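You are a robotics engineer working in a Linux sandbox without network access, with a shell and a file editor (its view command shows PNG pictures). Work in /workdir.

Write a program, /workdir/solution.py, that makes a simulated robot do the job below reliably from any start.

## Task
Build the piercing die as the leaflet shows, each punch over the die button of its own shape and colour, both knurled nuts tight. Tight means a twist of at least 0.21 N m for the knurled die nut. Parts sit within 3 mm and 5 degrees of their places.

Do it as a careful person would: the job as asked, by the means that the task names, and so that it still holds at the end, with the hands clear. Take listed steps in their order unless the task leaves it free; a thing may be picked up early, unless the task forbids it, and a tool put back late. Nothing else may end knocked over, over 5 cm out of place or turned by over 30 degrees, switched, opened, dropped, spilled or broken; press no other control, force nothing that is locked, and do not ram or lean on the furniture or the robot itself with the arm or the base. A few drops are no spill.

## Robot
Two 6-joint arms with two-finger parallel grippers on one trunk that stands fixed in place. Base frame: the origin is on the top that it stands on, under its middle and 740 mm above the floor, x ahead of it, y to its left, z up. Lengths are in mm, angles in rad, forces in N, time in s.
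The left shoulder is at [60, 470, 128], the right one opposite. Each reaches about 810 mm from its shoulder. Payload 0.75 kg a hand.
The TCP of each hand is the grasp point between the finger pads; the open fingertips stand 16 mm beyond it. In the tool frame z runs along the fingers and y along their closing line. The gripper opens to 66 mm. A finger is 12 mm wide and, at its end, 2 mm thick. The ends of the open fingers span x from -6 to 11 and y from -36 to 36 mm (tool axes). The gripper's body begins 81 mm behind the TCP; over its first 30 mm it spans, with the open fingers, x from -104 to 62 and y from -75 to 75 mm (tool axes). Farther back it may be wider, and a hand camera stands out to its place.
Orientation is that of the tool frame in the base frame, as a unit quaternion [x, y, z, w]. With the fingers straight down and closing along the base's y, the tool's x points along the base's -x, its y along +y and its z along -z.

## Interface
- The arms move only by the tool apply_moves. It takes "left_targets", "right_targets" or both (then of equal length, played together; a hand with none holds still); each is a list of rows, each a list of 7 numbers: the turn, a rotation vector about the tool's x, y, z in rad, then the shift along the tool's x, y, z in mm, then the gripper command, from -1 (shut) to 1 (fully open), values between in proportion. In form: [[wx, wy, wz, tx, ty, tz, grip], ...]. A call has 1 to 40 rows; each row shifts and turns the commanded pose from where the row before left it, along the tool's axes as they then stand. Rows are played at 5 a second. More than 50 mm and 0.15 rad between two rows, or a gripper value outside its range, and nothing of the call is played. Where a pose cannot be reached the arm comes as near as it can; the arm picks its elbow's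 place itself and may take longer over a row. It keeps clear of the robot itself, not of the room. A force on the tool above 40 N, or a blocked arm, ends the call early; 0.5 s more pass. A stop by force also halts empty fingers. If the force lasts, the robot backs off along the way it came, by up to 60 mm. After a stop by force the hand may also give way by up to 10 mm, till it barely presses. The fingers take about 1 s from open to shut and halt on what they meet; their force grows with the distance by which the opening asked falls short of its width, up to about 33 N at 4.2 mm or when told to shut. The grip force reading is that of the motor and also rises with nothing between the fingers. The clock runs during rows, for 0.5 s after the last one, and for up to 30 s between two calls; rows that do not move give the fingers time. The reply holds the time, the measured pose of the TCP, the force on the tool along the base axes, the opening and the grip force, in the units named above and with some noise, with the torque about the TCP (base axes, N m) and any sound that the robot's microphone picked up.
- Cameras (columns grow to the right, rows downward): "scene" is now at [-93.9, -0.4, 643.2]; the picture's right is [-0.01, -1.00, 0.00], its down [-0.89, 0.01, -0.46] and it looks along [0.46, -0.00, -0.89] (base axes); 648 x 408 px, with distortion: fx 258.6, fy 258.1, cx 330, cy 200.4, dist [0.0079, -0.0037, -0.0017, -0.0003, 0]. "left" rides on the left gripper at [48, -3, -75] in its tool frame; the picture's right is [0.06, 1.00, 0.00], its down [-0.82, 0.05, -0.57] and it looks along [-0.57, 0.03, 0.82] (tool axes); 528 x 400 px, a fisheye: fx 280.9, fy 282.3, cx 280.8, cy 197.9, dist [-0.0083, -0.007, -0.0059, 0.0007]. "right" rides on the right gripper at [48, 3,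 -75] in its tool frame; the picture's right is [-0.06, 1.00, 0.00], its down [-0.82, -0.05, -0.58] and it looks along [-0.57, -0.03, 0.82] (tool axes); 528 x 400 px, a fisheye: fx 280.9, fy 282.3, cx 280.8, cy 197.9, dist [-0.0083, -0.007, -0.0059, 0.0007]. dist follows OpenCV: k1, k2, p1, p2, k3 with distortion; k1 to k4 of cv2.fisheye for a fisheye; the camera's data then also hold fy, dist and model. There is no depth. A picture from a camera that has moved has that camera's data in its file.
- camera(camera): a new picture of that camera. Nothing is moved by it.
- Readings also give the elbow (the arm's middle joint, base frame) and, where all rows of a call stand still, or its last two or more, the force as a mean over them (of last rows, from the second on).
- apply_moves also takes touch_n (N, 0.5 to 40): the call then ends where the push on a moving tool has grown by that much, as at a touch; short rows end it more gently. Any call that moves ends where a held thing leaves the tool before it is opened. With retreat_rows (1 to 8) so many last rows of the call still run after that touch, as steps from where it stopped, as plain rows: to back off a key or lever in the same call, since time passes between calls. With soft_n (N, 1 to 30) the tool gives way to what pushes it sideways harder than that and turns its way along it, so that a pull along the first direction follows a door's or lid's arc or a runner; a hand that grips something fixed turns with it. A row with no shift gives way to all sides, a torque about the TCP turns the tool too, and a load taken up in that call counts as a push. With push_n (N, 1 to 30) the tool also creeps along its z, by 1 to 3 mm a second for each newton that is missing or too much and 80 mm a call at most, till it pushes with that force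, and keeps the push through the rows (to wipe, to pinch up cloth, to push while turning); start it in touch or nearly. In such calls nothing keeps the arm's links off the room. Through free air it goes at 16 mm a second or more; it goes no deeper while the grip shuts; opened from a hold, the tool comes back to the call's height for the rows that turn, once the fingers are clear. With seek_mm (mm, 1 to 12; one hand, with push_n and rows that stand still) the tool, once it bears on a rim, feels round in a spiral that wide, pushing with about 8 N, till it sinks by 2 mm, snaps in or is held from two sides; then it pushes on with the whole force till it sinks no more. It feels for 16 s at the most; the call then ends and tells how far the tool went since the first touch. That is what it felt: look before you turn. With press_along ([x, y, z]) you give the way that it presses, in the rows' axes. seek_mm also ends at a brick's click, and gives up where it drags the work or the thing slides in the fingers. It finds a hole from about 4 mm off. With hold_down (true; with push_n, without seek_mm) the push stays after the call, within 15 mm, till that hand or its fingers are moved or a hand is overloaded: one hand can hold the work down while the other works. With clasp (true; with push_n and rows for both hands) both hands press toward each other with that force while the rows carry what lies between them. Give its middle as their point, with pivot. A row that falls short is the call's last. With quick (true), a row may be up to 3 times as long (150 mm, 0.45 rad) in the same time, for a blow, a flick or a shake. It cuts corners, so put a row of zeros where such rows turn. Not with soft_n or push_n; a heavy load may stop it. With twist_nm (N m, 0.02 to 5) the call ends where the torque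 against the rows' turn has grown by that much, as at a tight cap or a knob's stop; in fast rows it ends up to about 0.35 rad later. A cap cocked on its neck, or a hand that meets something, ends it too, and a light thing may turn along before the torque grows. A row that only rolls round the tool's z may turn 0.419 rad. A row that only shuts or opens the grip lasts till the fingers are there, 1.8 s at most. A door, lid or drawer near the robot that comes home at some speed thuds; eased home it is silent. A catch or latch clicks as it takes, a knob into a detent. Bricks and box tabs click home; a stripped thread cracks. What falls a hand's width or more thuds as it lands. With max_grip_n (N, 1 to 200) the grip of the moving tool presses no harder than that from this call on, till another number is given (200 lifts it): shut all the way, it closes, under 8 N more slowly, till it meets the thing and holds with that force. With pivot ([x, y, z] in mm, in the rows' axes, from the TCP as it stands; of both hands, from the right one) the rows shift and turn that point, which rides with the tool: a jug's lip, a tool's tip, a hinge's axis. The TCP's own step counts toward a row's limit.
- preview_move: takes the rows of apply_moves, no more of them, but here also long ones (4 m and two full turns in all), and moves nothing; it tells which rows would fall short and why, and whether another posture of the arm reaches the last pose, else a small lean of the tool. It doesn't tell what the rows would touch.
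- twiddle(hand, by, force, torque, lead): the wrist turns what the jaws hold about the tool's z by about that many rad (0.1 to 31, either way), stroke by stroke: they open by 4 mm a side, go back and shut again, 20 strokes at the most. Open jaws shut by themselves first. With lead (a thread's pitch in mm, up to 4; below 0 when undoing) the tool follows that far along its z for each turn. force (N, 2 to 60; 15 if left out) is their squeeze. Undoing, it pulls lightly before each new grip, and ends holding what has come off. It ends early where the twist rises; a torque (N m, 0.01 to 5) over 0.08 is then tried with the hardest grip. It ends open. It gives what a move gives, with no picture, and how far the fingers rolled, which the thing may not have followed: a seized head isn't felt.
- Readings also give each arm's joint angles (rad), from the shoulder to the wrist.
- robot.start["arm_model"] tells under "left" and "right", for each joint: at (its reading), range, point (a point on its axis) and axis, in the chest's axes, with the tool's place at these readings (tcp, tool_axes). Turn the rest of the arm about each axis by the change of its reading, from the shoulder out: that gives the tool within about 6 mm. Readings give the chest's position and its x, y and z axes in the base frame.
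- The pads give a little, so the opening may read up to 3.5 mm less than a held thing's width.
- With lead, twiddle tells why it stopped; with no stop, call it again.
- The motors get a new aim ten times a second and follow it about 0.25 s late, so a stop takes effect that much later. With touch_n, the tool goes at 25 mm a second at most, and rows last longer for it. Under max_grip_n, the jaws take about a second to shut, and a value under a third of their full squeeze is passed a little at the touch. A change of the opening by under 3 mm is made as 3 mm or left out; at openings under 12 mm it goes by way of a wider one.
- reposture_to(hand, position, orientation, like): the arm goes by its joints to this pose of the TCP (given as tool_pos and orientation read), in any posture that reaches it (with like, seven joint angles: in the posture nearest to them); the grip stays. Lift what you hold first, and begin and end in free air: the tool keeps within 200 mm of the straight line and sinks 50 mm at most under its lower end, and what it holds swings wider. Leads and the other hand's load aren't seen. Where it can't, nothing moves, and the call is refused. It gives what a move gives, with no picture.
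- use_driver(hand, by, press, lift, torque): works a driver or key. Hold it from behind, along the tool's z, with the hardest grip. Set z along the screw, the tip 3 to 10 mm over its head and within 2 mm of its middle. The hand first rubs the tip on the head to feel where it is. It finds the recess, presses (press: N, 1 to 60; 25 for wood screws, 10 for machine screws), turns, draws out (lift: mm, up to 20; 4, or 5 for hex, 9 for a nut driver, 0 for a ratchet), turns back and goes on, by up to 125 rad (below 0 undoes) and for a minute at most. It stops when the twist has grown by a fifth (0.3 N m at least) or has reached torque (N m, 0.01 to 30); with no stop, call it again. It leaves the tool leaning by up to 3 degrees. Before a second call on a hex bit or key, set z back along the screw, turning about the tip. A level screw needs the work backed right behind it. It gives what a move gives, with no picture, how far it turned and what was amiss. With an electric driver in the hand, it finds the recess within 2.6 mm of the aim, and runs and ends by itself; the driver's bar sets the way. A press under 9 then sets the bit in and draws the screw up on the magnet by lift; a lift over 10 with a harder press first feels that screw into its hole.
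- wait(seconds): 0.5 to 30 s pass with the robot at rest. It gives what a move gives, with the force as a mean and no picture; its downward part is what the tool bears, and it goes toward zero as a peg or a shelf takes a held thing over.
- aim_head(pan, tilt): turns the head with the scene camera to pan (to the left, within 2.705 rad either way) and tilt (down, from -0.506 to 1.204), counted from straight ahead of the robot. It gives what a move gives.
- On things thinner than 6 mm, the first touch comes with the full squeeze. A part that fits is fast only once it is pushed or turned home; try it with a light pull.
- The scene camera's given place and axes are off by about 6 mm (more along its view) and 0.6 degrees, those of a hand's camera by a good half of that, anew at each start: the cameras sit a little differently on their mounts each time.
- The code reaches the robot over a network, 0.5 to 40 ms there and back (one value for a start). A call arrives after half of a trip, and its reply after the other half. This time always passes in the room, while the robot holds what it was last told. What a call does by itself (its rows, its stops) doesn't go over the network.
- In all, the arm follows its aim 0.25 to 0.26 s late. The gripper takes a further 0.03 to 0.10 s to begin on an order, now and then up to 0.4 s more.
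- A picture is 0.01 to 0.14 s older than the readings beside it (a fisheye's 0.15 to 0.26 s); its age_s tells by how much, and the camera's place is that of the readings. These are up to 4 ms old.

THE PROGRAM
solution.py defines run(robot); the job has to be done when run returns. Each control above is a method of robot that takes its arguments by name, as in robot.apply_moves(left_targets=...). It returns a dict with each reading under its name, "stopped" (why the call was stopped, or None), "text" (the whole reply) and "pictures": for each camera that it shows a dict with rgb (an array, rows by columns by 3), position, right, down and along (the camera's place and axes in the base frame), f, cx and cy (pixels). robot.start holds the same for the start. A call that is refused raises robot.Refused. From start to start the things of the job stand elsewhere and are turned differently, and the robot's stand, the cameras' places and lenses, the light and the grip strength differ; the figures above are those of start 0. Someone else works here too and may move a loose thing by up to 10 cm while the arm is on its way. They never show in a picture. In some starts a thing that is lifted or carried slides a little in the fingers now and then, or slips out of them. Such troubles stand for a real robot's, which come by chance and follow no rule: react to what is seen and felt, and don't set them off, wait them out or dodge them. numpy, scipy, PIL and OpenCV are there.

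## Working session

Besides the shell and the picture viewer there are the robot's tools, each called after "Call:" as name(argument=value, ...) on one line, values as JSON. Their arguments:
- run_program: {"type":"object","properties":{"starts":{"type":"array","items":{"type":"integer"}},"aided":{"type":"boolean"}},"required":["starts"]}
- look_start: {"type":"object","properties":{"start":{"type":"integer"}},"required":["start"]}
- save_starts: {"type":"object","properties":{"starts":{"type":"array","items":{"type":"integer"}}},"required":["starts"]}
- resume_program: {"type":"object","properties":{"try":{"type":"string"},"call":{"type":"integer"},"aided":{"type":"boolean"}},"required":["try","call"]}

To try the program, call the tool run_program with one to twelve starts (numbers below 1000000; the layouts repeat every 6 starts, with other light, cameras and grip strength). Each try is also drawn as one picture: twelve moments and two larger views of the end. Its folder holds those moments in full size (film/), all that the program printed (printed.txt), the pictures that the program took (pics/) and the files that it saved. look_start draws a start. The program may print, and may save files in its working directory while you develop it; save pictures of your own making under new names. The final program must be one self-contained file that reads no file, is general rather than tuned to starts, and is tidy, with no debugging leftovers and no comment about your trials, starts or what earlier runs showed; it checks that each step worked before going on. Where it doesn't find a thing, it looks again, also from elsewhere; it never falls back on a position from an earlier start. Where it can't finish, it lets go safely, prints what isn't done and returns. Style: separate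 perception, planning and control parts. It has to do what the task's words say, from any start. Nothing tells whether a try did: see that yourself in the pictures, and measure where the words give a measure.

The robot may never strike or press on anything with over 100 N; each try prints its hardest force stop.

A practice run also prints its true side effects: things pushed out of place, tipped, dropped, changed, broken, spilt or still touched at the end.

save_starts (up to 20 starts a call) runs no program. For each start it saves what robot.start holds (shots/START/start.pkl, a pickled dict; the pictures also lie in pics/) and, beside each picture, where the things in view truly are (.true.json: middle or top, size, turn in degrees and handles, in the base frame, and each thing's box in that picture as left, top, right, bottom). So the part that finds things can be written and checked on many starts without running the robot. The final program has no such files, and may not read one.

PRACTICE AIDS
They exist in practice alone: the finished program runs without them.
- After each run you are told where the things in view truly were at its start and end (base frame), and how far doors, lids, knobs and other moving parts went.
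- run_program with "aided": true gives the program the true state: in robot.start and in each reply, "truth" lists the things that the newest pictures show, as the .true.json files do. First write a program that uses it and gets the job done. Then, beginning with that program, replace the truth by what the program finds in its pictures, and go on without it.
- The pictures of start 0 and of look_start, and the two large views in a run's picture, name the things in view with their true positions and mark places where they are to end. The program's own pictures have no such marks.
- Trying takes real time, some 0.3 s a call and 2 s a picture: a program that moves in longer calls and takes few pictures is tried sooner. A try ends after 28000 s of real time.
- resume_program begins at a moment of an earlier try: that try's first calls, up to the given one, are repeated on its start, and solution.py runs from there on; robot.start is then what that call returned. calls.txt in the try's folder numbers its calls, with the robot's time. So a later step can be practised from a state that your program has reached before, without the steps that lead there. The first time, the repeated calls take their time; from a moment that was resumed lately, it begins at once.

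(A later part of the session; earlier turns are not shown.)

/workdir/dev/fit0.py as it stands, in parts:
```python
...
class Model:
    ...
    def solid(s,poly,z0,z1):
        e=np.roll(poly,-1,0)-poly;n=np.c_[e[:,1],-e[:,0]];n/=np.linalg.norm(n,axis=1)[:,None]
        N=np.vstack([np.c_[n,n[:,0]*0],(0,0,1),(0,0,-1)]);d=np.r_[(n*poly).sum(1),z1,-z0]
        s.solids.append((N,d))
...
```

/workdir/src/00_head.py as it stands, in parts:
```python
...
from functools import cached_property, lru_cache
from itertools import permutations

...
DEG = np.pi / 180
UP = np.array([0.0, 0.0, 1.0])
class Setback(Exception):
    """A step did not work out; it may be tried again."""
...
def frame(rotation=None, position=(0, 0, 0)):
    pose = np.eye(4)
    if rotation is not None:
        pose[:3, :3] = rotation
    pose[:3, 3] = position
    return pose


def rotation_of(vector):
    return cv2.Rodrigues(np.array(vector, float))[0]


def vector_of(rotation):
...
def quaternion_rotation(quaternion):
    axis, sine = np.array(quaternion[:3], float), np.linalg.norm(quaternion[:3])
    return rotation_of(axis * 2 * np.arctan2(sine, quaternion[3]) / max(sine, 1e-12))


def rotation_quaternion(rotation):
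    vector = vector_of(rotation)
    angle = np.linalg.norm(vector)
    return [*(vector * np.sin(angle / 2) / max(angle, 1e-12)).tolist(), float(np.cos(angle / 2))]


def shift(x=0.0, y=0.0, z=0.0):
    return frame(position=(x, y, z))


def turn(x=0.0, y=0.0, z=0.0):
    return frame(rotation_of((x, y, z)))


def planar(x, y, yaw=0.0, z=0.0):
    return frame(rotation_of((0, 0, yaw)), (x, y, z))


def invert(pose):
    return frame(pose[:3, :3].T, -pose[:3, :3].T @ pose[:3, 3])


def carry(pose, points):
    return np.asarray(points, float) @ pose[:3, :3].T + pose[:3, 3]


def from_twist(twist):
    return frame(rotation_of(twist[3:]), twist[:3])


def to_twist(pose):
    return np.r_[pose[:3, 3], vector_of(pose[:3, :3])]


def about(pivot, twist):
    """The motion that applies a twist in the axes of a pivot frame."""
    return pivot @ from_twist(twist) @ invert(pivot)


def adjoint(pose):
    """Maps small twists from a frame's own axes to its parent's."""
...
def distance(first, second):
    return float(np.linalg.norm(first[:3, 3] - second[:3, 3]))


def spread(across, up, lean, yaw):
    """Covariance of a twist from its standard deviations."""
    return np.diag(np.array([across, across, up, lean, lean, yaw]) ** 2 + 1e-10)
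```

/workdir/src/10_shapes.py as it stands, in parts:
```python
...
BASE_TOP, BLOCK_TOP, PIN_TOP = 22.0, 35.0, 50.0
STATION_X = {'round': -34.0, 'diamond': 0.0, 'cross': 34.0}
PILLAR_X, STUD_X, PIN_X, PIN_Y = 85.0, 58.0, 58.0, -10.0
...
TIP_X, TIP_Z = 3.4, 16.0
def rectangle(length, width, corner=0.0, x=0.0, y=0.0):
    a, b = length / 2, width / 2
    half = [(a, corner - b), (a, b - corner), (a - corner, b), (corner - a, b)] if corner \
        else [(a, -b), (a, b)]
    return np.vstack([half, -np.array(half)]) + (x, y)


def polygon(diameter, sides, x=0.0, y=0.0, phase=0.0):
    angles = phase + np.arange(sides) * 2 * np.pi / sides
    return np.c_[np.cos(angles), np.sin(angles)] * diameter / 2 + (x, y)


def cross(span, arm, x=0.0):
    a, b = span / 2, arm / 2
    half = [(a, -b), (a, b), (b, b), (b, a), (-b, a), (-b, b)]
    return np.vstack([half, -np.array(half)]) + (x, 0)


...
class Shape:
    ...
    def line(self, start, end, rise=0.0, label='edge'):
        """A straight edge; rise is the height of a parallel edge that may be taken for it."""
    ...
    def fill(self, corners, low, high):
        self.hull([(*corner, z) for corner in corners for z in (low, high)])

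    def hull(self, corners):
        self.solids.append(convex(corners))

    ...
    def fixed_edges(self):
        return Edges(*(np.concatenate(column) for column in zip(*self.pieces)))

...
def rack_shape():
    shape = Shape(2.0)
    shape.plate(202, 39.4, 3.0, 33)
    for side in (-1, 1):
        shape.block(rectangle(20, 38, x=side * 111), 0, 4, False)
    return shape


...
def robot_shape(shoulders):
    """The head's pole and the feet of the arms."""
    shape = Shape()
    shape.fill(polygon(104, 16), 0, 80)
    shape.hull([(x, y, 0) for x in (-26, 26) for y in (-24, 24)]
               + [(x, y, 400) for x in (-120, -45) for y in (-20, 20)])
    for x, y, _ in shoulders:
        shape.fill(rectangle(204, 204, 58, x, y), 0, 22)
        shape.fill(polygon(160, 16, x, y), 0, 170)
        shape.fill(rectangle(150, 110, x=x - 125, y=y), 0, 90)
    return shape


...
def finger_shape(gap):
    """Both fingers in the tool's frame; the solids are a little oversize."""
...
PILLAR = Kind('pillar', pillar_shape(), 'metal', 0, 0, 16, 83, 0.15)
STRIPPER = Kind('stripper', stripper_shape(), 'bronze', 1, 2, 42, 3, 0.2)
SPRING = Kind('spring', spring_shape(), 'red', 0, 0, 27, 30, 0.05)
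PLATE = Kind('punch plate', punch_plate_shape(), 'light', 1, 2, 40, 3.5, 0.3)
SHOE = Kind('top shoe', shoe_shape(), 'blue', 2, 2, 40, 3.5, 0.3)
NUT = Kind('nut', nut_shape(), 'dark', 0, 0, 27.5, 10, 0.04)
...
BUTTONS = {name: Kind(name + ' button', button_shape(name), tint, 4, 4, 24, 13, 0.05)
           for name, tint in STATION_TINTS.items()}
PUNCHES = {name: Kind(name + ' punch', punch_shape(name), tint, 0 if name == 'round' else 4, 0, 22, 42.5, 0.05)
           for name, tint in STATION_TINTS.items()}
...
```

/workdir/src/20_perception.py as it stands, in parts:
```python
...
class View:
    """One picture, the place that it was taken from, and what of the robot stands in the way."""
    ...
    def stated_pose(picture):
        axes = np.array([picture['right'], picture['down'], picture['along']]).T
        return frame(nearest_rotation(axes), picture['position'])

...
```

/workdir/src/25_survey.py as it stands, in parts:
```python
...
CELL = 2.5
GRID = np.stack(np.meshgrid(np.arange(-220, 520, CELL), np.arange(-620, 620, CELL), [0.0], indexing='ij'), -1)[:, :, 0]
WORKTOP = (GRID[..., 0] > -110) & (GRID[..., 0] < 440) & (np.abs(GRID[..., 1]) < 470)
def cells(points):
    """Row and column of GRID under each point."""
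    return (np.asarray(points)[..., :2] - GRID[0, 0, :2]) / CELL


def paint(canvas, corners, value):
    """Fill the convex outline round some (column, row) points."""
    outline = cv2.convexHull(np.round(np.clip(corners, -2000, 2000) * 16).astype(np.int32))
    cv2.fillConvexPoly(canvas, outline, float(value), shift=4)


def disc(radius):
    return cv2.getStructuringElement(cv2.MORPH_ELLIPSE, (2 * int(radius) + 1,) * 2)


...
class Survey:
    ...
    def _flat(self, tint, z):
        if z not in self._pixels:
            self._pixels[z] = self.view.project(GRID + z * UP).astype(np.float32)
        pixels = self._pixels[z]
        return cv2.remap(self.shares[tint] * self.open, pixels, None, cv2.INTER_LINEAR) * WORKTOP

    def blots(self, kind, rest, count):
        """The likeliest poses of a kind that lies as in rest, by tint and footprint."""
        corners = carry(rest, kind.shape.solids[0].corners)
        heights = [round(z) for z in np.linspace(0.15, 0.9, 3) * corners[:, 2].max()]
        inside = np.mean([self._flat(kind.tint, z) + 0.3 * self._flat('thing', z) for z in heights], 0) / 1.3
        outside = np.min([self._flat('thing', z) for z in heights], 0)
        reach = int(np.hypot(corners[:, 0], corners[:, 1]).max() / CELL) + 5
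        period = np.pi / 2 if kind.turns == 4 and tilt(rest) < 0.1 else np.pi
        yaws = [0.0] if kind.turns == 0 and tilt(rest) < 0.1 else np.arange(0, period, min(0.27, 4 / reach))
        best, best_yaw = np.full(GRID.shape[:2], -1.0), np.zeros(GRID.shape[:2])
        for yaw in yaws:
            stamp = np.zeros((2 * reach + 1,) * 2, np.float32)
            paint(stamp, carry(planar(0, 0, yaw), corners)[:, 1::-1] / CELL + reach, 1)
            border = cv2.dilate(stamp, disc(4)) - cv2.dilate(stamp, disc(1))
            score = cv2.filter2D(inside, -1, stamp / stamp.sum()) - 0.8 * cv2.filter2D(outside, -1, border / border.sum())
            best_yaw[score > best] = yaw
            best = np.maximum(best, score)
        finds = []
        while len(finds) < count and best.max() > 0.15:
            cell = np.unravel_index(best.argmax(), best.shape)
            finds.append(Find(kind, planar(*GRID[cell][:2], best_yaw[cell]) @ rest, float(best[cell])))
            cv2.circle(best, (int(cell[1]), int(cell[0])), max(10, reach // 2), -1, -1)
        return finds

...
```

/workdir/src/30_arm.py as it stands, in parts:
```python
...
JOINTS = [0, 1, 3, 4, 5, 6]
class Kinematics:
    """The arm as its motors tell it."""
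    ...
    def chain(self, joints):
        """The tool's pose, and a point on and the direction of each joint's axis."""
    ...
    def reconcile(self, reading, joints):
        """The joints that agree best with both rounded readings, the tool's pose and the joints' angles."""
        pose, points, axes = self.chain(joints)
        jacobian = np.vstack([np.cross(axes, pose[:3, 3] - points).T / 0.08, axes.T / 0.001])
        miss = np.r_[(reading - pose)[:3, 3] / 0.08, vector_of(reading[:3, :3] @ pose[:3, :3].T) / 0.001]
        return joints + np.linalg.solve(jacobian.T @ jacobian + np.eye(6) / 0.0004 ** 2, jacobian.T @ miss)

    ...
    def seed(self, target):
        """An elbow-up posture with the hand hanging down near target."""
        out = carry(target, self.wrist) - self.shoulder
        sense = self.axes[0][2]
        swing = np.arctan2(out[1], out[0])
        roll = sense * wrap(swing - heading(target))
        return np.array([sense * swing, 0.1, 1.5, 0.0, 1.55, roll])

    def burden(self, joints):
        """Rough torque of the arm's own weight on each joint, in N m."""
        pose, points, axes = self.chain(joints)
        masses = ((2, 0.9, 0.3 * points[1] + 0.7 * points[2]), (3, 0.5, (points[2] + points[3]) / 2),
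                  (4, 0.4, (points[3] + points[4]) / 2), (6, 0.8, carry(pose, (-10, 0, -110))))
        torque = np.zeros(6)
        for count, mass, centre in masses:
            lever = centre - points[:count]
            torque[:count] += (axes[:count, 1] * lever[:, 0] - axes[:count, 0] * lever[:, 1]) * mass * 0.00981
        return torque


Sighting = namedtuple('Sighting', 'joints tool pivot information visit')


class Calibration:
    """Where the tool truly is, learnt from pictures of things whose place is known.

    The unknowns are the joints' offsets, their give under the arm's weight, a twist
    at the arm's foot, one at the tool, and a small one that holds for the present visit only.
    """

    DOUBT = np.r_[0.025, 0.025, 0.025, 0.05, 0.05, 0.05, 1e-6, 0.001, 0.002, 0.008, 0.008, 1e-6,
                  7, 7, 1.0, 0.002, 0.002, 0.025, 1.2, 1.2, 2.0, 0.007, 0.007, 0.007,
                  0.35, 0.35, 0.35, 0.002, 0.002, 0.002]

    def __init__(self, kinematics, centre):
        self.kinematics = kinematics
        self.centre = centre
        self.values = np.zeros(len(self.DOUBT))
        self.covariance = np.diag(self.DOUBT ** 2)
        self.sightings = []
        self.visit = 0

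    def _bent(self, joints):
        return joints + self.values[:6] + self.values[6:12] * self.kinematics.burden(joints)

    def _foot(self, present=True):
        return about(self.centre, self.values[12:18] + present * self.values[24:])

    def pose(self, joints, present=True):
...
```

View /workdir/pics/m.png

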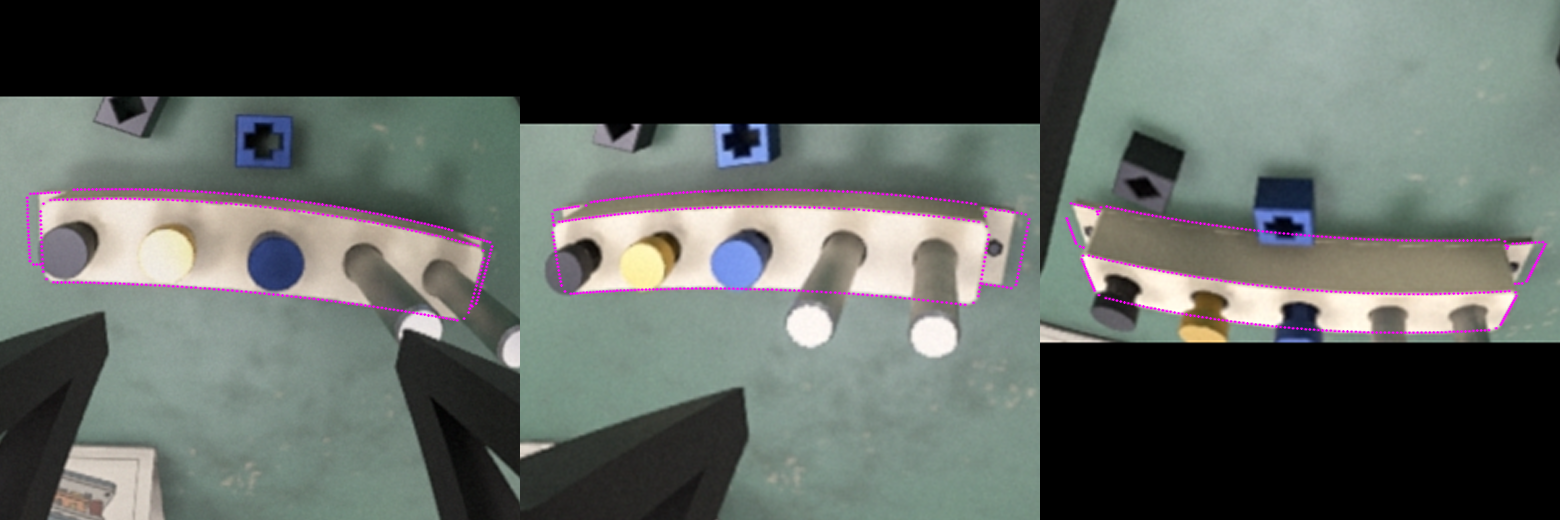

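```bash
cd /workdir; python3 - <<'E'
s=open('src/25_survey.py').read()
s=s.replace("None, cv2.INTER_LINEAR) * WORKTOP","None, cv2.INTER_LINEAR)")
s=s.replace("for z in heights], 0) / 1.3","for z in heights], 0) / 1.3 * WORKTOP")
open('src/25_survey.py','w').write(s)
s=open('src/10_shapes.py').read()
s=s.replace("rectangle(20, 38, x=side * 111)","rectangle(16, 38, x=side * 109)")
s=s.replace('''    shape.fill(polygon(104, 16), 0, 80)
    shape.hull([(x, y, 0) for x in (-26, 26) for y in (-24, 24)]
               + [(x, y, 400) for x in (-120, -45) for y in (-20, 20)])
''','''    shape.fill(polygon(104, 16), 0, 40)
    shape.fill(rectangle(72, 72), 0, 80)
    shape.hull([(x, y, 0) for x in (-26, 26) for y in (-24, 24)]
               + [(x, y, 400) for x in (-120, -45) for y in (-20, 20)])
''')
s+='''
# place: where a part ends, in the die's frame.  entry: how far above that it first engages.
Seat = namedtuple('Seat', 'kind place entry')
SIDES = (-1, 1)
STEPS = [
    [Seat(PILLAR, shift(side * PILLAR_X, 0, 4), 18) for side in SIDES],
    [Seat(BUTTONS[name], shift(x, 0, 14), 8) for name, x in STATION_X.items()],
    [Seat(STRIPPER, shift(0, 0, BLOCK_TOP), 15)],
    [Seat(SPRING, shift(side * PILLAR_X, 0, BASE_TOP), 83) for side in SIDES],
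    [Seat(PLATE, shift(0, 0, 67), 38)],
    [Seat(PUNCHES[name], shift(x, 0, 39), 40) for name, x in STATION_X.items()],
    [Seat(SHOE, shift(0, 0, 89), 24)],
    [Seat(NUT, shift(side * STUD_X, 0, 101), 12) for side in SIDES],
]
'''
open('src/10_shapes.py','w').write(s)
s=open('src/30_arm.py').read()
s=s.replace('''    def __init__(self, kinematics, centre):
        self.kinematics = kinematics
        self.centre = centre
''','''    def __init__(self, kinematics):
        self.kinematics = kinematics
        self.centre = np.eye(4)
        self.payload = 0.0
''')
s=s.replace('''    def burden(self, joints):
        """Rough torque of the arm's own weight on each joint, in N m."""''','''    def burden(self, joints, payload):
        """Rough torque on each joint from the arm's own weight and a payload in kg, in N m."""''')
s=s.replace("(6, 0.8, carry(pose, (-10, 0, -110))))","(6, 0.8, carry(pose, (-10, 0, -110))),\n                  (6, payload, carry(pose, (0, 0, TIP_Z))))")
s=s.replace("Sighting = namedtuple('Sighting', 'joints tool pivot information visit')","Sighting = namedtuple('Sighting', 'joints burden tool pivot information visit')")
a=s.index("    def _bent(self")
s=s[:a]+'''    def burden(self, joints):
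        return self.kinematics.burden(joints, self.payload)

    def _bend(self, burden):
        return self.values[:6] + self.values[6:12] * burden

    def _foot(self, present=True):
        return about(self.centre, self.values[12:18] + present * self.values[24:])

    def _pose(self, joints, burden, present):
        flange = self.kinematics.pose(joints + self._bend(burden))
        return self._foot(present) @ flange @ from_twist(self.values[18:24])

    def pose(self, joints):
        return self._pose(joints, self.burden(joints), True)

    def solve(self, target, seed):
        """The readings at which the tool truly is at target, or None."""
        flange = invert(self._foot()) @ target @ invert(from_twist(self.values[18:24]))
        bent = self.kinematics.solve(flange, seed + self.values[:6])
        return None if bent is None else bent - self._bend(self.burden(bent - self.values[:6]))

    def _jacobian(self, joints, burden, pivot, present):
        pose, points, axes = self.kinematics.chain(joints + self._bend(burden))
        screws = np.vstack([np.cross(points, axes).T, axes.T])
        foot = adjoint(self.centre)
        return adjoint(invert(pivot)) @ np.hstack([screws, screws * burden, foot, adjoint(pose), foot * present])

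    def motion(self, joints, pivot):
        """The tool's twist, in pivot's axes, per unit of each joint."""
        return self._jacobian(joints, self.burden(joints), pivot, True)[:, :6]

    def doubt(self, joints, pivot):
        """Covariance, in pivot's axes, of the error of pose(joints)."""
        jacobian = self._jacobian(joints, self.burden(joints), pivot, True)
        return jacobian @ self.covariance @ jacobian.T + spread(0.4, 0.4, 0.002, 0.002)

    def new_visit(self):
        self.visit += 1
        self.values[24:] = 0
        self._refit()

    def learn(self, joints, tool, pivot, information):
        self.sightings.append(Sighting(joints, self.burden(joints), tool, pivot, information, self.visit))
        self.sightings = self.sightings[:10] + self.sightings[10:][-30:]
        self._refit()

    def _refit(self):
        for _ in range(3 if len(self.sightings) < 10 else 2):
            normal = np.diag(self.DOUBT ** -2.0)
            pull = -normal @ self.values
            for joints, burden, tool, pivot, information, visit in self.sightings:
                present = visit == self.visit
                slop = spread(0.25, 0.3, 0.0012, 0.0008) if present else spread(0.45, 0.5, 0.0025, 0.002)
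                weight = information @ np.linalg.inv(np.eye(6) + slop @ information)
                miss = to_twist(invert(pivot) @ tool @ invert(self._pose(joints, burden, present)) @ pivot)
                if len(self.sightings) > 4:
                    weight = weight / max(1.0, miss @ weight @ miss / 25)
                jacobian = self._jacobian(joints, burden, pivot, present)
                normal += jacobian.T @ weight @ jacobian
                pull += jacobian.T @ weight @ miss
            self.covariance = np.linalg.inv(normal)
            self.values += self.covariance @ pull


class Friction:
    """By how much each joint's command has to lead it.

    The lead is a sag plus a band on the side of travel; both grow with the joint's load.
    Columns: sag, sag per N m, band, band per N m.
    """

    USUAL_LOAD = np.array([0, 6.3, 3.7, 0, 0, 0])
    GUESS = np.array([[-2, 0, 2.8, 0], [-15, -6.5, 18, 3.5], [-3, -7, 7, 1],
                      [10, 0, 3.5, 0], [-1, -10, 4, 0], [-4, 0, 3.5, 0]]) * 1e-3
    DOUBT = np.array([[2, 0, 1, 0], [8, 2, 4, 1.2], [5, 3, 2, 1],
                      [6, 8, 1.5, 0], [5, 8, 1.5, 0], [4, 0, 1.5, 0]]) * 1e-3
    SCATTER = np.array([1.4, 2.0, 2.2, 2.0, 2.0, 2.2]) * 1e-3

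    def __init__(self):
        self.values = self.GUESS.copy()
        self.covariance = np.array([np.diag(row ** 2) for row in self.DOUBT])

    def _terms(self, burden, directions):
        load = burden - self.USUAL_LOAD
        return np.c_[np.ones(6), load, directions, directions * load]

    def lead(self, burden, directions):
        return (self._terms(burden, directions) * self.values).sum(1)

    def learn(self, burden, directions, lead, stuck):
        """Take in the lead at which each driven joint came to rest; a stuck one needs more than that."""
        terms = self._terms(burden, directions)
        surprises = lead - self.lead(burden, directions)
        for k in np.flatnonzero(directions):
            if stuck[k] and surprises[k] * directions[k] < 0:
                continue
            covariance = self.covariance[k] + np.diag(np.array([0.55, 0, 0.25, 0]) * self.SCATTER[k]) ** 2
            gain = covariance @ terms[k] / (terms[k] @ covariance @ terms[k] + self.SCATTER[k] ** 2)
            self.values[k] += gain * (surprises[k] + stuck[k] * directions[k] * 0.001)
            self.covariance[k] = covariance - np.outer(gain, terms[k] @ covariance)
        self.values[:, 2] = np.clip(self.values[:, 2], 0.4 * self.GUESS[:, 2], 2 * self.GUESS[:, 2])
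'''
open('src/30_arm.py','w').write(s)
E
cat > src/40_planning.py <<'E'

# ================================================================= planning

OPEN_GAP = 66.0
DOWN = turn(y=np.pi)
FINGER_SECTIONS = np.array([(16, -1.6, 8.4, 0, 2.5), (-22, -16, 16.5, 3.7, 19), (-38, -22, 20, 5.3, 23),
                            (-46, -27, 33, 5.5, 27), (-70, -27, 33, 5.5, 27)])
HAND_BOXES = [((-33, 33), (-76, 76), (-115, -70)), ((-38, 38), (-40, 40), (-235, -115)),
              ((38, 66), (-14, 14), (-100, -68)), ((-104, -33), (-30, 30), (-125, -81))]
TRANSIT_MARGIN, TRANSIT_HEADROOM = 14, 22


def hand_at(place, lean=0.0):
    """The tool's pose with its fingertips at place, pointing down and leaning about their closing line."""
    return place @ DOWN @ turn(y=lean) @ shift(-TIP_X, 0, -TIP_Z)


def looking_at(point, reach, yaw, lean=0.0):
    """The tool's pose that shows a point from that far off, in the part of the picture free of fingers."""
    axes = planar(0, 0, yaw) @ DOWN @ turn(y=lean)
    return shift(*point) @ axes @ shift(reach * np.sin(0.3) - 48, 0, 75 - reach * np.cos(0.3))


def between(start, end, stride=25.0, swing=0.12):
    """Evenly spaced poses from just after start to end."""
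    vector = vector_of(start[:3, :3].T @ end[:3, :3])
    count = int(max(1, np.ceil(distance(start, end) / stride), np.ceil(np.linalg.norm(vector) / swing)))
    return [frame(start[:3, :3] @ rotation_of(vector * share), start[:3, 3] + share * (end - start)[:3, 3])
            for share in np.arange(1, count + 1) / count]


def box_points(spans, spacing):
    axes = [np.linspace(low, high, int(np.ceil((high - low) / spacing)) + 1) for low, high in spans]
    points = np.stack(np.meshgrid(*axes, indexing='ij'), -1).reshape(-1, 3)
    return points[((points == points.min(0)) | (points == points.max(0))).any(1)]


@lru_cache(maxsize=64)
def hand_points(gap):
    """Points on the outside of the hand, in the tool's frame."""
    points = [box_points(spans, 12) for spans in HAND_BOXES]
    for z in np.arange(16, -70, -4.0):
        x0, x1, y0, y1 = (np.interp(-z, -FINGER_SECTIONS[:, 0], column) for column in FINGER_SECTIONS.T[1:])
        for side in SIDES:
            points.append(box_points(((x0, x1), (y0 + gap / 2, y1 + gap / 2), (z, z)), 6) * (1, side, 1))
    return np.vstack(points)


def load_points(kind, held):
    """Points on the outside of a held part, in the tool's frame."""
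    return carry(held, np.vstack([kind.shape.fixed_edges.points[::3], kind.shape.corners]))


def pole_gap(points):
    """How near some points come to the head's pole, which leans back."""
    ahead = points[:, 0] - 24 + 0.12 * np.maximum(points[:, 2] - 80, 0)
    return np.hypot(np.maximum(ahead, 0), np.maximum(np.abs(points[:, 1]) - 23, 0)).min()


class Chart:
    """How high things stand above each spot of the table."""

    FINE = 2

    def __init__(self, bodies):
        self.heights = np.zeros(np.multiply(GRID.shape[:2], self.FINE), np.uint8)
        solids = [carry(pose, solid.corners) for shape, pose in bodies for solid in shape.solids]
        for corners in sorted(solids, key=lambda corners: corners[:, 2].max()):
            if corners[:, 2].max() < 255:
                paint(self.heights, cells(corners)[:, ::-1] * self.FINE, round(corners[:, 2].max()))
        self._grown = {}

    def shortfall(self, points, margin):
        """By how much some points would have to rise to clear all that lies within margin of them."""
        if margin not in self._grown:
            self._grown[margin] = cv2.dilate(self.heights, disc(round(margin / CELL * self.FINE)))
        at = np.clip(np.round(cells(points) * self.FINE).astype(int), 0, np.subtract(self.heights.shape, 1))
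        return float((self._grown[margin][at[:, 0], at[:, 1]] - points[:, 2]).max())

    def lift(self, pose, points):
        """How far to raise the tool from pose for it to travel freely."""
        return max(0.0, self.shortfall(carry(pose, points), TRANSIT_MARGIN) + TRANSIT_HEADROOM)


def posture(calibration, target):
    """The joints that put the tool at target with room to spare, or None."""
    kinematics = calibration.kinematics
    if kinematics.stretch(target) > 0.985:
        return None
    joints = calibration.solve(target, kinematics.seed(target))
    if joints is None or np.abs(joints[3]) > 1.3 or joints[4] < 0.2:
        return None
    return joints if (joints > kinematics.limits[:, 0] + 0.1).all() and (joints < kinematics.limits[:, 1] - 0.1).all() else None


def drawn_in(calibration, pose, stretch=0.96):
    """The pose, moved toward the shoulder until the arm needs no more than that share of its length."""
    kinematics = calibration.kinematics
    inward = (kinematics.shoulder - pose[:3, 3]) * (1, 1, 0)
    for _ in range(30):
        if kinematics.stretch(pose) > stretch:
            pose = shift(*(0.015 * inward)) @ pose
    return pose


def swing(calibration, postures):
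    """The tool's poses as the joints go evenly through some postures."""
    poses = []
    for start, end in zip(postures, postures[1:]):
        count = int(np.ceil(np.abs((end - start) / (0.055, 0.06, 0.07, 0.1, 0.1, 0.11)).max() + 1e-6))
        poses += [calibration.pose(start + (end - start) * k / count) for k in range(1, count + 1)]
    return poses


def routes(calibration, start, target, chart, points):
    """Ways for the tool from start to target: straight up, across by the joints, straight down."""
    clear = [shift(z=chart.lift(pose, points)) @ pose for pose in (start, target)]
    room = min(25, min(pole_gap(carry(pose, points)) for pose in (start, target)) - 2)
    for rise, stretch in ((0, 0.985), (25, 0.96), (55, 0.96), (95, 0.96), (25, 0.85), (70, 0.85), (70, 0.75), (130, 0.8)):
        top = max(pose[2, 3] for pose in clear) + rise
        raised = [drawn_in(calibration, shift(z=top - pose[2, 3] if rise else 0) @ pose, stretch) for pose in clear]
        postures = [posture(calibration, pose) for pose in raised]
        if any(joints is None for joints in postures):
            continue
        across = between(clear[0], raised[0]) + swing(calibration, postures) + between(raised[1], clear[1])
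        swept = [carry(pose, points) for pose in across]
        if all(chart.shortfall(at, TRANSIT_MARGIN - 3) < 6 - TRANSIT_HEADROOM and pole_gap(at) > room for at in swept):
            poses = [start, *between(start, clear[0], 15), *across, *between(clear[1], target, 15)]
            yield [pose for before, pose in zip(poses, poses[1:]) if not np.allclose(before, pose, atol=2e-3)] or [target]


# A leg carries a part to goal; hold is the tool's pose in the part's frame.
Leg = namedtuple('Leg', 'side hold goal final cost')
BEARINGS = 24
LEANS = np.array([0, -10, 10, -20, 20, -30, 30, -45, 45]) * DEG
RELAY_COST = 7.0


def grip_opening(kind):
    return kind.width + 12


def hold_of(kind, bearing, lean):
    place = planar(0, 0, bearing * 2 * np.pi / BEARINGS, kind.tips + 4 * abs(np.sin(lean)))
    return hand_at(place, lean) @ shift(x=0.75 * TIP_X if kind is NUT else 0)


class Planner:
    """Chooses arm and grasp for a part, and a stop on the table if no single grasp will do."""

    def __init__(self, calibrations, kind, others, spots):
        self.calibrations, self.kind, self.spots = calibrations, kind, spots
        self.chart = Chart(others)
        self.hand = hand_points(grip_opening(kind))
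        self.frontier = max(carry(pose, shape.corners)[:, 0].max() for shape, pose in others) + 60
        self.bearings = range(0, BEARINGS, BEARINGS // kind.closings if kind.closings else 1)

    def cost(self, side, pose, hold):
        """How awkward it is for an arm to hold the part like that at pose; inf if it can't."""
        calibration, tool = self.calibrations[side], pose @ hold
        slant = np.arccos(np.clip(-tool[2, 2], -1, 1))
        if slant > 48 * DEG or abs(tool[2, 1]) > 0.1 or calibration.kinematics.stretch(tool) > 0.975:
            return np.inf
        points = carry(tool, self.hand)
        gap = pole_gap(points)
        if gap < 12 or self.chart.shortfall(points, 1.5) > -1:
            return np.inf
        loaded = np.vstack([self.hand, load_points(self.kind, invert(hold))])
        clear = shift(z=max(self.chart.lift(tool, loaded), 45)) @ tool
        if posture(calibration, clear) is None:
            return np.inf
        joints = posture(calibration, tool)
        if joints is None:
            return np.inf
        tight = sum(cost for margin, cost in ((4, 3), (7, 1), (12, 0.4)) if self.chart.shortfall(points, margin) > 0)
        sideways = np.hypot(*(carry(invert(pose), carry(tool, (48, 0, -75)))[:2]))
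        return (tight + (slant / (20 * DEG)) ** 2 + (max(0, calibration.kinematics.stretch(clear) - 0.86) / 0.06) ** 2
                + (max(0, 35 - gap) / 12) ** 2 + (max(0, 45 - sideways) / 12) ** 2 + 0.03 * joints[5] ** 2
                + 2 * joints[3] ** 2 + (max(0, points[:, 0].max() - self.frontier) / 25) ** 2)

    def table(self, pose, leans):
        """The cost of every grasp on the part at pose."""
        costs = {(side, bearing, lean): self.cost(side, pose, hold_of(self.kind, bearing, lean))
                 for side in self.calibrations for bearing in self.bearings for lean in leans}
        return {grasp: cost for grasp, cost in costs.items() if np.isfinite(cost)}

    def legs(self, takes, goal, puts, final):
        """All legs that join a way of taking the part with a way of putting it at goal, the best first."""
        period = BEARINGS // self.kind.turns if self.kind.turns else 1
        best = {}
        for (side, bearing, lean), cost in puts.items():
            key = side, bearing % period, lean
            best[key] = min(best.get(key, (np.inf, 0)), (cost, bearing))
        legs = []
        for (side, bearing, lean), cost in takes.items():
            if (side, bearing % period, lean) in best:
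                more, ending = best[side, bearing % period, lean]
                spin = turn(z=(ending - bearing) * 2 * np.pi / BEARINGS)
                legs.append(Leg(side, hold_of(self.kind, bearing, lean), goal @ spin, final, cost + more))
        return sorted(legs, key=lambda leg: leg.cost)

    def plan(self, pose, goal):
        """First legs for getting the part from pose to goal, the best first."""
        takes = self.table(pose, LEANS)
        puts = self.table(goal, LEANS[:1] if self.kind is NUT else LEANS)
        legs = self.legs(takes, goal, puts, True)
        relay = RELAY_COST * (2 if self.kind.shape.height > 2 * self.kind.width else 1)
        if not legs or legs[0].cost > relay + 1:
            for spot in self.spots(pose, goal):
                stops = self.table(spot, LEANS)
                onward = self.legs(stops, goal, puts, True)
                if onward:
                    legs += [leg._replace(cost=leg.cost + relay + onward[0].cost)
                             for leg in self.legs(takes, spot, stops, False)]
        return sorted(legs, key=lambda leg: leg.cost)
E
cat > src/50_control.py <<'E'

# ================================================================== control

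SUBSETS = np.array(list(product((False, True), repeat=6)))


class Arm:
    """One arm with its gripper and its camera; its moves make up for sag and friction."""

    def __init__(self, robot, side):
        self.robot, self.side = robot, side
        self.kinematics = Kinematics(robot.start, side)
        self.calibration = Calibration(self.kinematics)
        self.friction = Friction()
        self.opening = OPEN_GAP
        self._read(robot.start)
        self._aim_at_reading()
        self.mount = invert(self.command) @ View.stated_pose(robot.start['pictures'][side])

    def _read(self, reply):
        side = self.side
        self.reply = reply
        self.reading = frame(quaternion_rotation(reply[side + '_orientation']), reply[side + '_tool_pos'])
        self.joints = self.kinematics.reconcile(self.reading, np.array(reply[side + '_joint angles'])[JOINTS])
        self.gap = reply[side + '_finger_gap']

    def _aim_at_reading(self):
        self.aim = self.joints.copy()
        self.command = self.kinematics.pose(self.aim)

    @property
    def pose(self):
        return self.calibration.pose(self.joints)

    def _rows(self, aims, stride=45.0, swing=0.14):
        rows, command = [], self.command
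        for aim in aims:
            for step in between(command, self.kinematics.pose(aim), stride, swing):
                twist = to_twist(invert(command) @ step)
                rows.append([*twist[3:].tolist(), *twist[:3].tolist(), 2 * self.opening / OPEN_GAP - 1])
                command = step
        return rows

    def _play(self, aims, **options):
        """Send the commands; returns why the robot stopped early, if it did."""
        rows = self._rows(aims)
        self.aim, self.command = aims[-1], self.kinematics.pose(aims[-1])
        for first in range(0, len(rows), 40):
            self._read(self.robot.apply_moves(**{self.side + '_targets': rows[first:first + 40]}, **options))
            if self._lost_aim():
                return self.reply['stopped'] or 'out of reach'
        return None

    def _lost_aim(self):
        """Whether the robot has changed the command by itself; if so, agree on it anew."""
        text = self.reply['text']
        if 'commanded pose is now the measured one' in text:
            self._aim_at_reading()
        elif self.reply['stopped'] or 'short by' in text or distance(self.command, self.reading) > 70:
            self.rebase()
        else:
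            return False
        trace('lost aim', text.splitlines()[-1])  #dev
        return True

    def rebase(self):
        self._aim_at_reading()
        try:
            self._read(self.robot.reposture_to(
                hand=self.side, position=self.command[:3, 3].tolist(), like=self.reply[self.side + '_joint angles'],
                orientation=rotation_quaternion(self.command[:3, :3])))
        except self.robot.Refused:
            self._aim_at_reading()

    def _postures(self, poses):
        postures = [self.joints]
        for pose in poses:
            postures.append(self.calibration.solve(pose, postures[-1]))
            if postures[-1] is None:
                raise Setback('a pose is out of reach')
        return postures[1:]

    def can_follow(self, poses):
        """Ask the robot whether it would get through these poses."""
        try:
            postures = self._postures(poses)
            rows = self._rows(postures[::-1][::len(postures) // 36 + 1][::-1], 1000, 3)
            return 'every row is in reach' in self.robot.preview_move(**{self.side + '_targets': rows})['text']
        except (Setback, self.robot.Refused):
            return False

    def _drive(self, postures, learn=True):
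        aims, aim, last = [], self.aim, self.joints
        for wanted in postures:
            steps = np.where(np.abs(wanted - last) > 0.0006, wanted - last, 0)
            lead = self.friction.lead(self.calibration.burden(wanted), np.sign(steps))
            aim, last = np.where(steps, wanted + lead, aim), np.where(steps, wanted, last)
            aims.append(aim)
        before = self.joints
        stop = self._play(aims)
        if stop:
            raise Setback(f'the {self.side} arm was stopped: {stop}')
        if learn:
            stuck = (self.joints - before) * np.sign(steps) < 0.0006 if len(postures) == 1 else np.zeros(6, bool)
            self.friction.learn(self.calibration.burden(self.joints), np.sign(steps), self.aim - self.joints, stuck)

    def follow(self, poses):
        """Go through the poses, starting and ending gently."""
        postures = [self.joints, *self._postures(poses)]
        count = len(poses)
        stations = sorted({0.3, *range(1, count), count - 0.45, count - 0.15, count})
        self._drive([np.array([np.interp(at, range(count + 1), column) for column in zip(*postures)]) for at in stations])

    def move(self, target, stride=15.0):
        self.follow(between(self.pose, target, stride))

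    def nudge(self, target, point, tolerance):
        """One small step toward target, by those joints whose help outweighs their scatter.

        point is the spot, in the tool's frame, that matters; returns False if no step is worth taking.
        """
        wanted = self._postures([target])[0] - self.joints
        motion = self.calibration.motion(self.joints, frame(position=carry(target, point))) / np.array(tolerance)[:, None]
        miss, noise = motion @ wanted, (np.linalg.norm(motion, axis=0) * Friction.SCATTER) ** 2
        options = []
        for subset in SUBSETS:
            steps = np.zeros(6)
            steps[subset] = np.linalg.lstsq(motion[:, subset], miss, rcond=None)[0]
            options.append((np.sum((miss - motion @ steps) ** 2) + 0.6 * noise[subset].sum(), steps))
        steps = min(options, key=lambda option: option[0])[1]
        if np.abs(steps).max() > 0.0006:
            self._drive([self.joints + steps])
            return True
        return False

    def settle(self, target, point, tolerance, tries=6):
        for _ in range(tries):
            if not self.nudge(target, point, tolerance):
                return

    def glide(self, target, point, tolerance, stride, patience=3):
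        """Go straight up or down to target in short steps; returns False if something is in the way."""
        def ahead():
            return carry(target, point)[2] - carry(self.pose, point)[2]
        sense, stalls = np.sign(ahead()), 0
        while sense * ahead() > 0.8:
            left = ahead()
            step = sense * min(abs(left) + 0.3, stride)
            self.nudge(shift(z=step - left) @ target, point, tolerance)
            stalls = stalls + 1 if (left - ahead()) / step < 0.3 else 0
            trace_arm(self, 'glide', target, point)  #dev
            if stalls >= patience:
                return False
        return True

    def relax(self):
        """Take the strain off the joints without moving them."""
        self._play([self.joints + self.friction.lead(self.calibration.burden(self.joints), np.zeros(6))])

    def seek(self, width, push):
        """Press straight down and feel round for the opening."""
        down = self.pose[:3, :3].T @ -UP
        self._play([self.aim] * 3, push_n=push, seek_mm=width, press_along=down.tolist())
        trace('seek', self.reply['text'].splitlines()[-2:])  #dev

    def grip(self, opening):
        self.opening = min(opening, OPEN_GAP)
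        self._play([self.aim] * 2)

    def holds(self, width):
        return abs(self.gap + 1 - width) < 3.5

    def picture(self):
        return self.robot.camera(camera=self.side)['pictures'][self.side]

    def view(self, picture=None):
        tool = self.pose
        return View(picture or self.picture(), tool @ self.mount, [Body(finger_shape(round(self.gap)), tool)])
E
sed -i 's/^from itertools import permutations/from itertools import permutations, product/' src/00_head.py; cd dev; python3 t_sur.py 2>&1 | cut -c1-200 | grep -v '\[\]$'
```

```text
8 4.4s [-1.22 10.57] [158.49   9.44  90.11] 0.78 0.6 ['diamond die button [-1.26  1.96] 26 0.32']
17 4.0s [10.52 -0.56] [168.49 -53.98  89.64] 0.66 0.53 ['knurled die nut [-5.8  -7.99] 0 0.55']
20 4.3s [3.16 9.82] [161.27  11.28 -90.6 ] 0.75 0.53 ['diamond die button [-2.83  2.07] 32 0.31']
25 4.2s [-5.28 -0.36] [134.34  45.65 -89.65] 0.62 0.6 ['punch plate [-3.02 -9.14] 1 0.75', 'knurled die nut [-6.27 -6.64] 0 0.68']
die pillar [0.8  0.89 1.13]; round die button [0.4  0.44 0.82]; diamond die button [0.31 0.52 0.6 ]; cross die button [0.75 0.78 0.83]; bronze stripper [0.7  0.71 0.79]; pillar spring [0.47 0.57 0.69]
```

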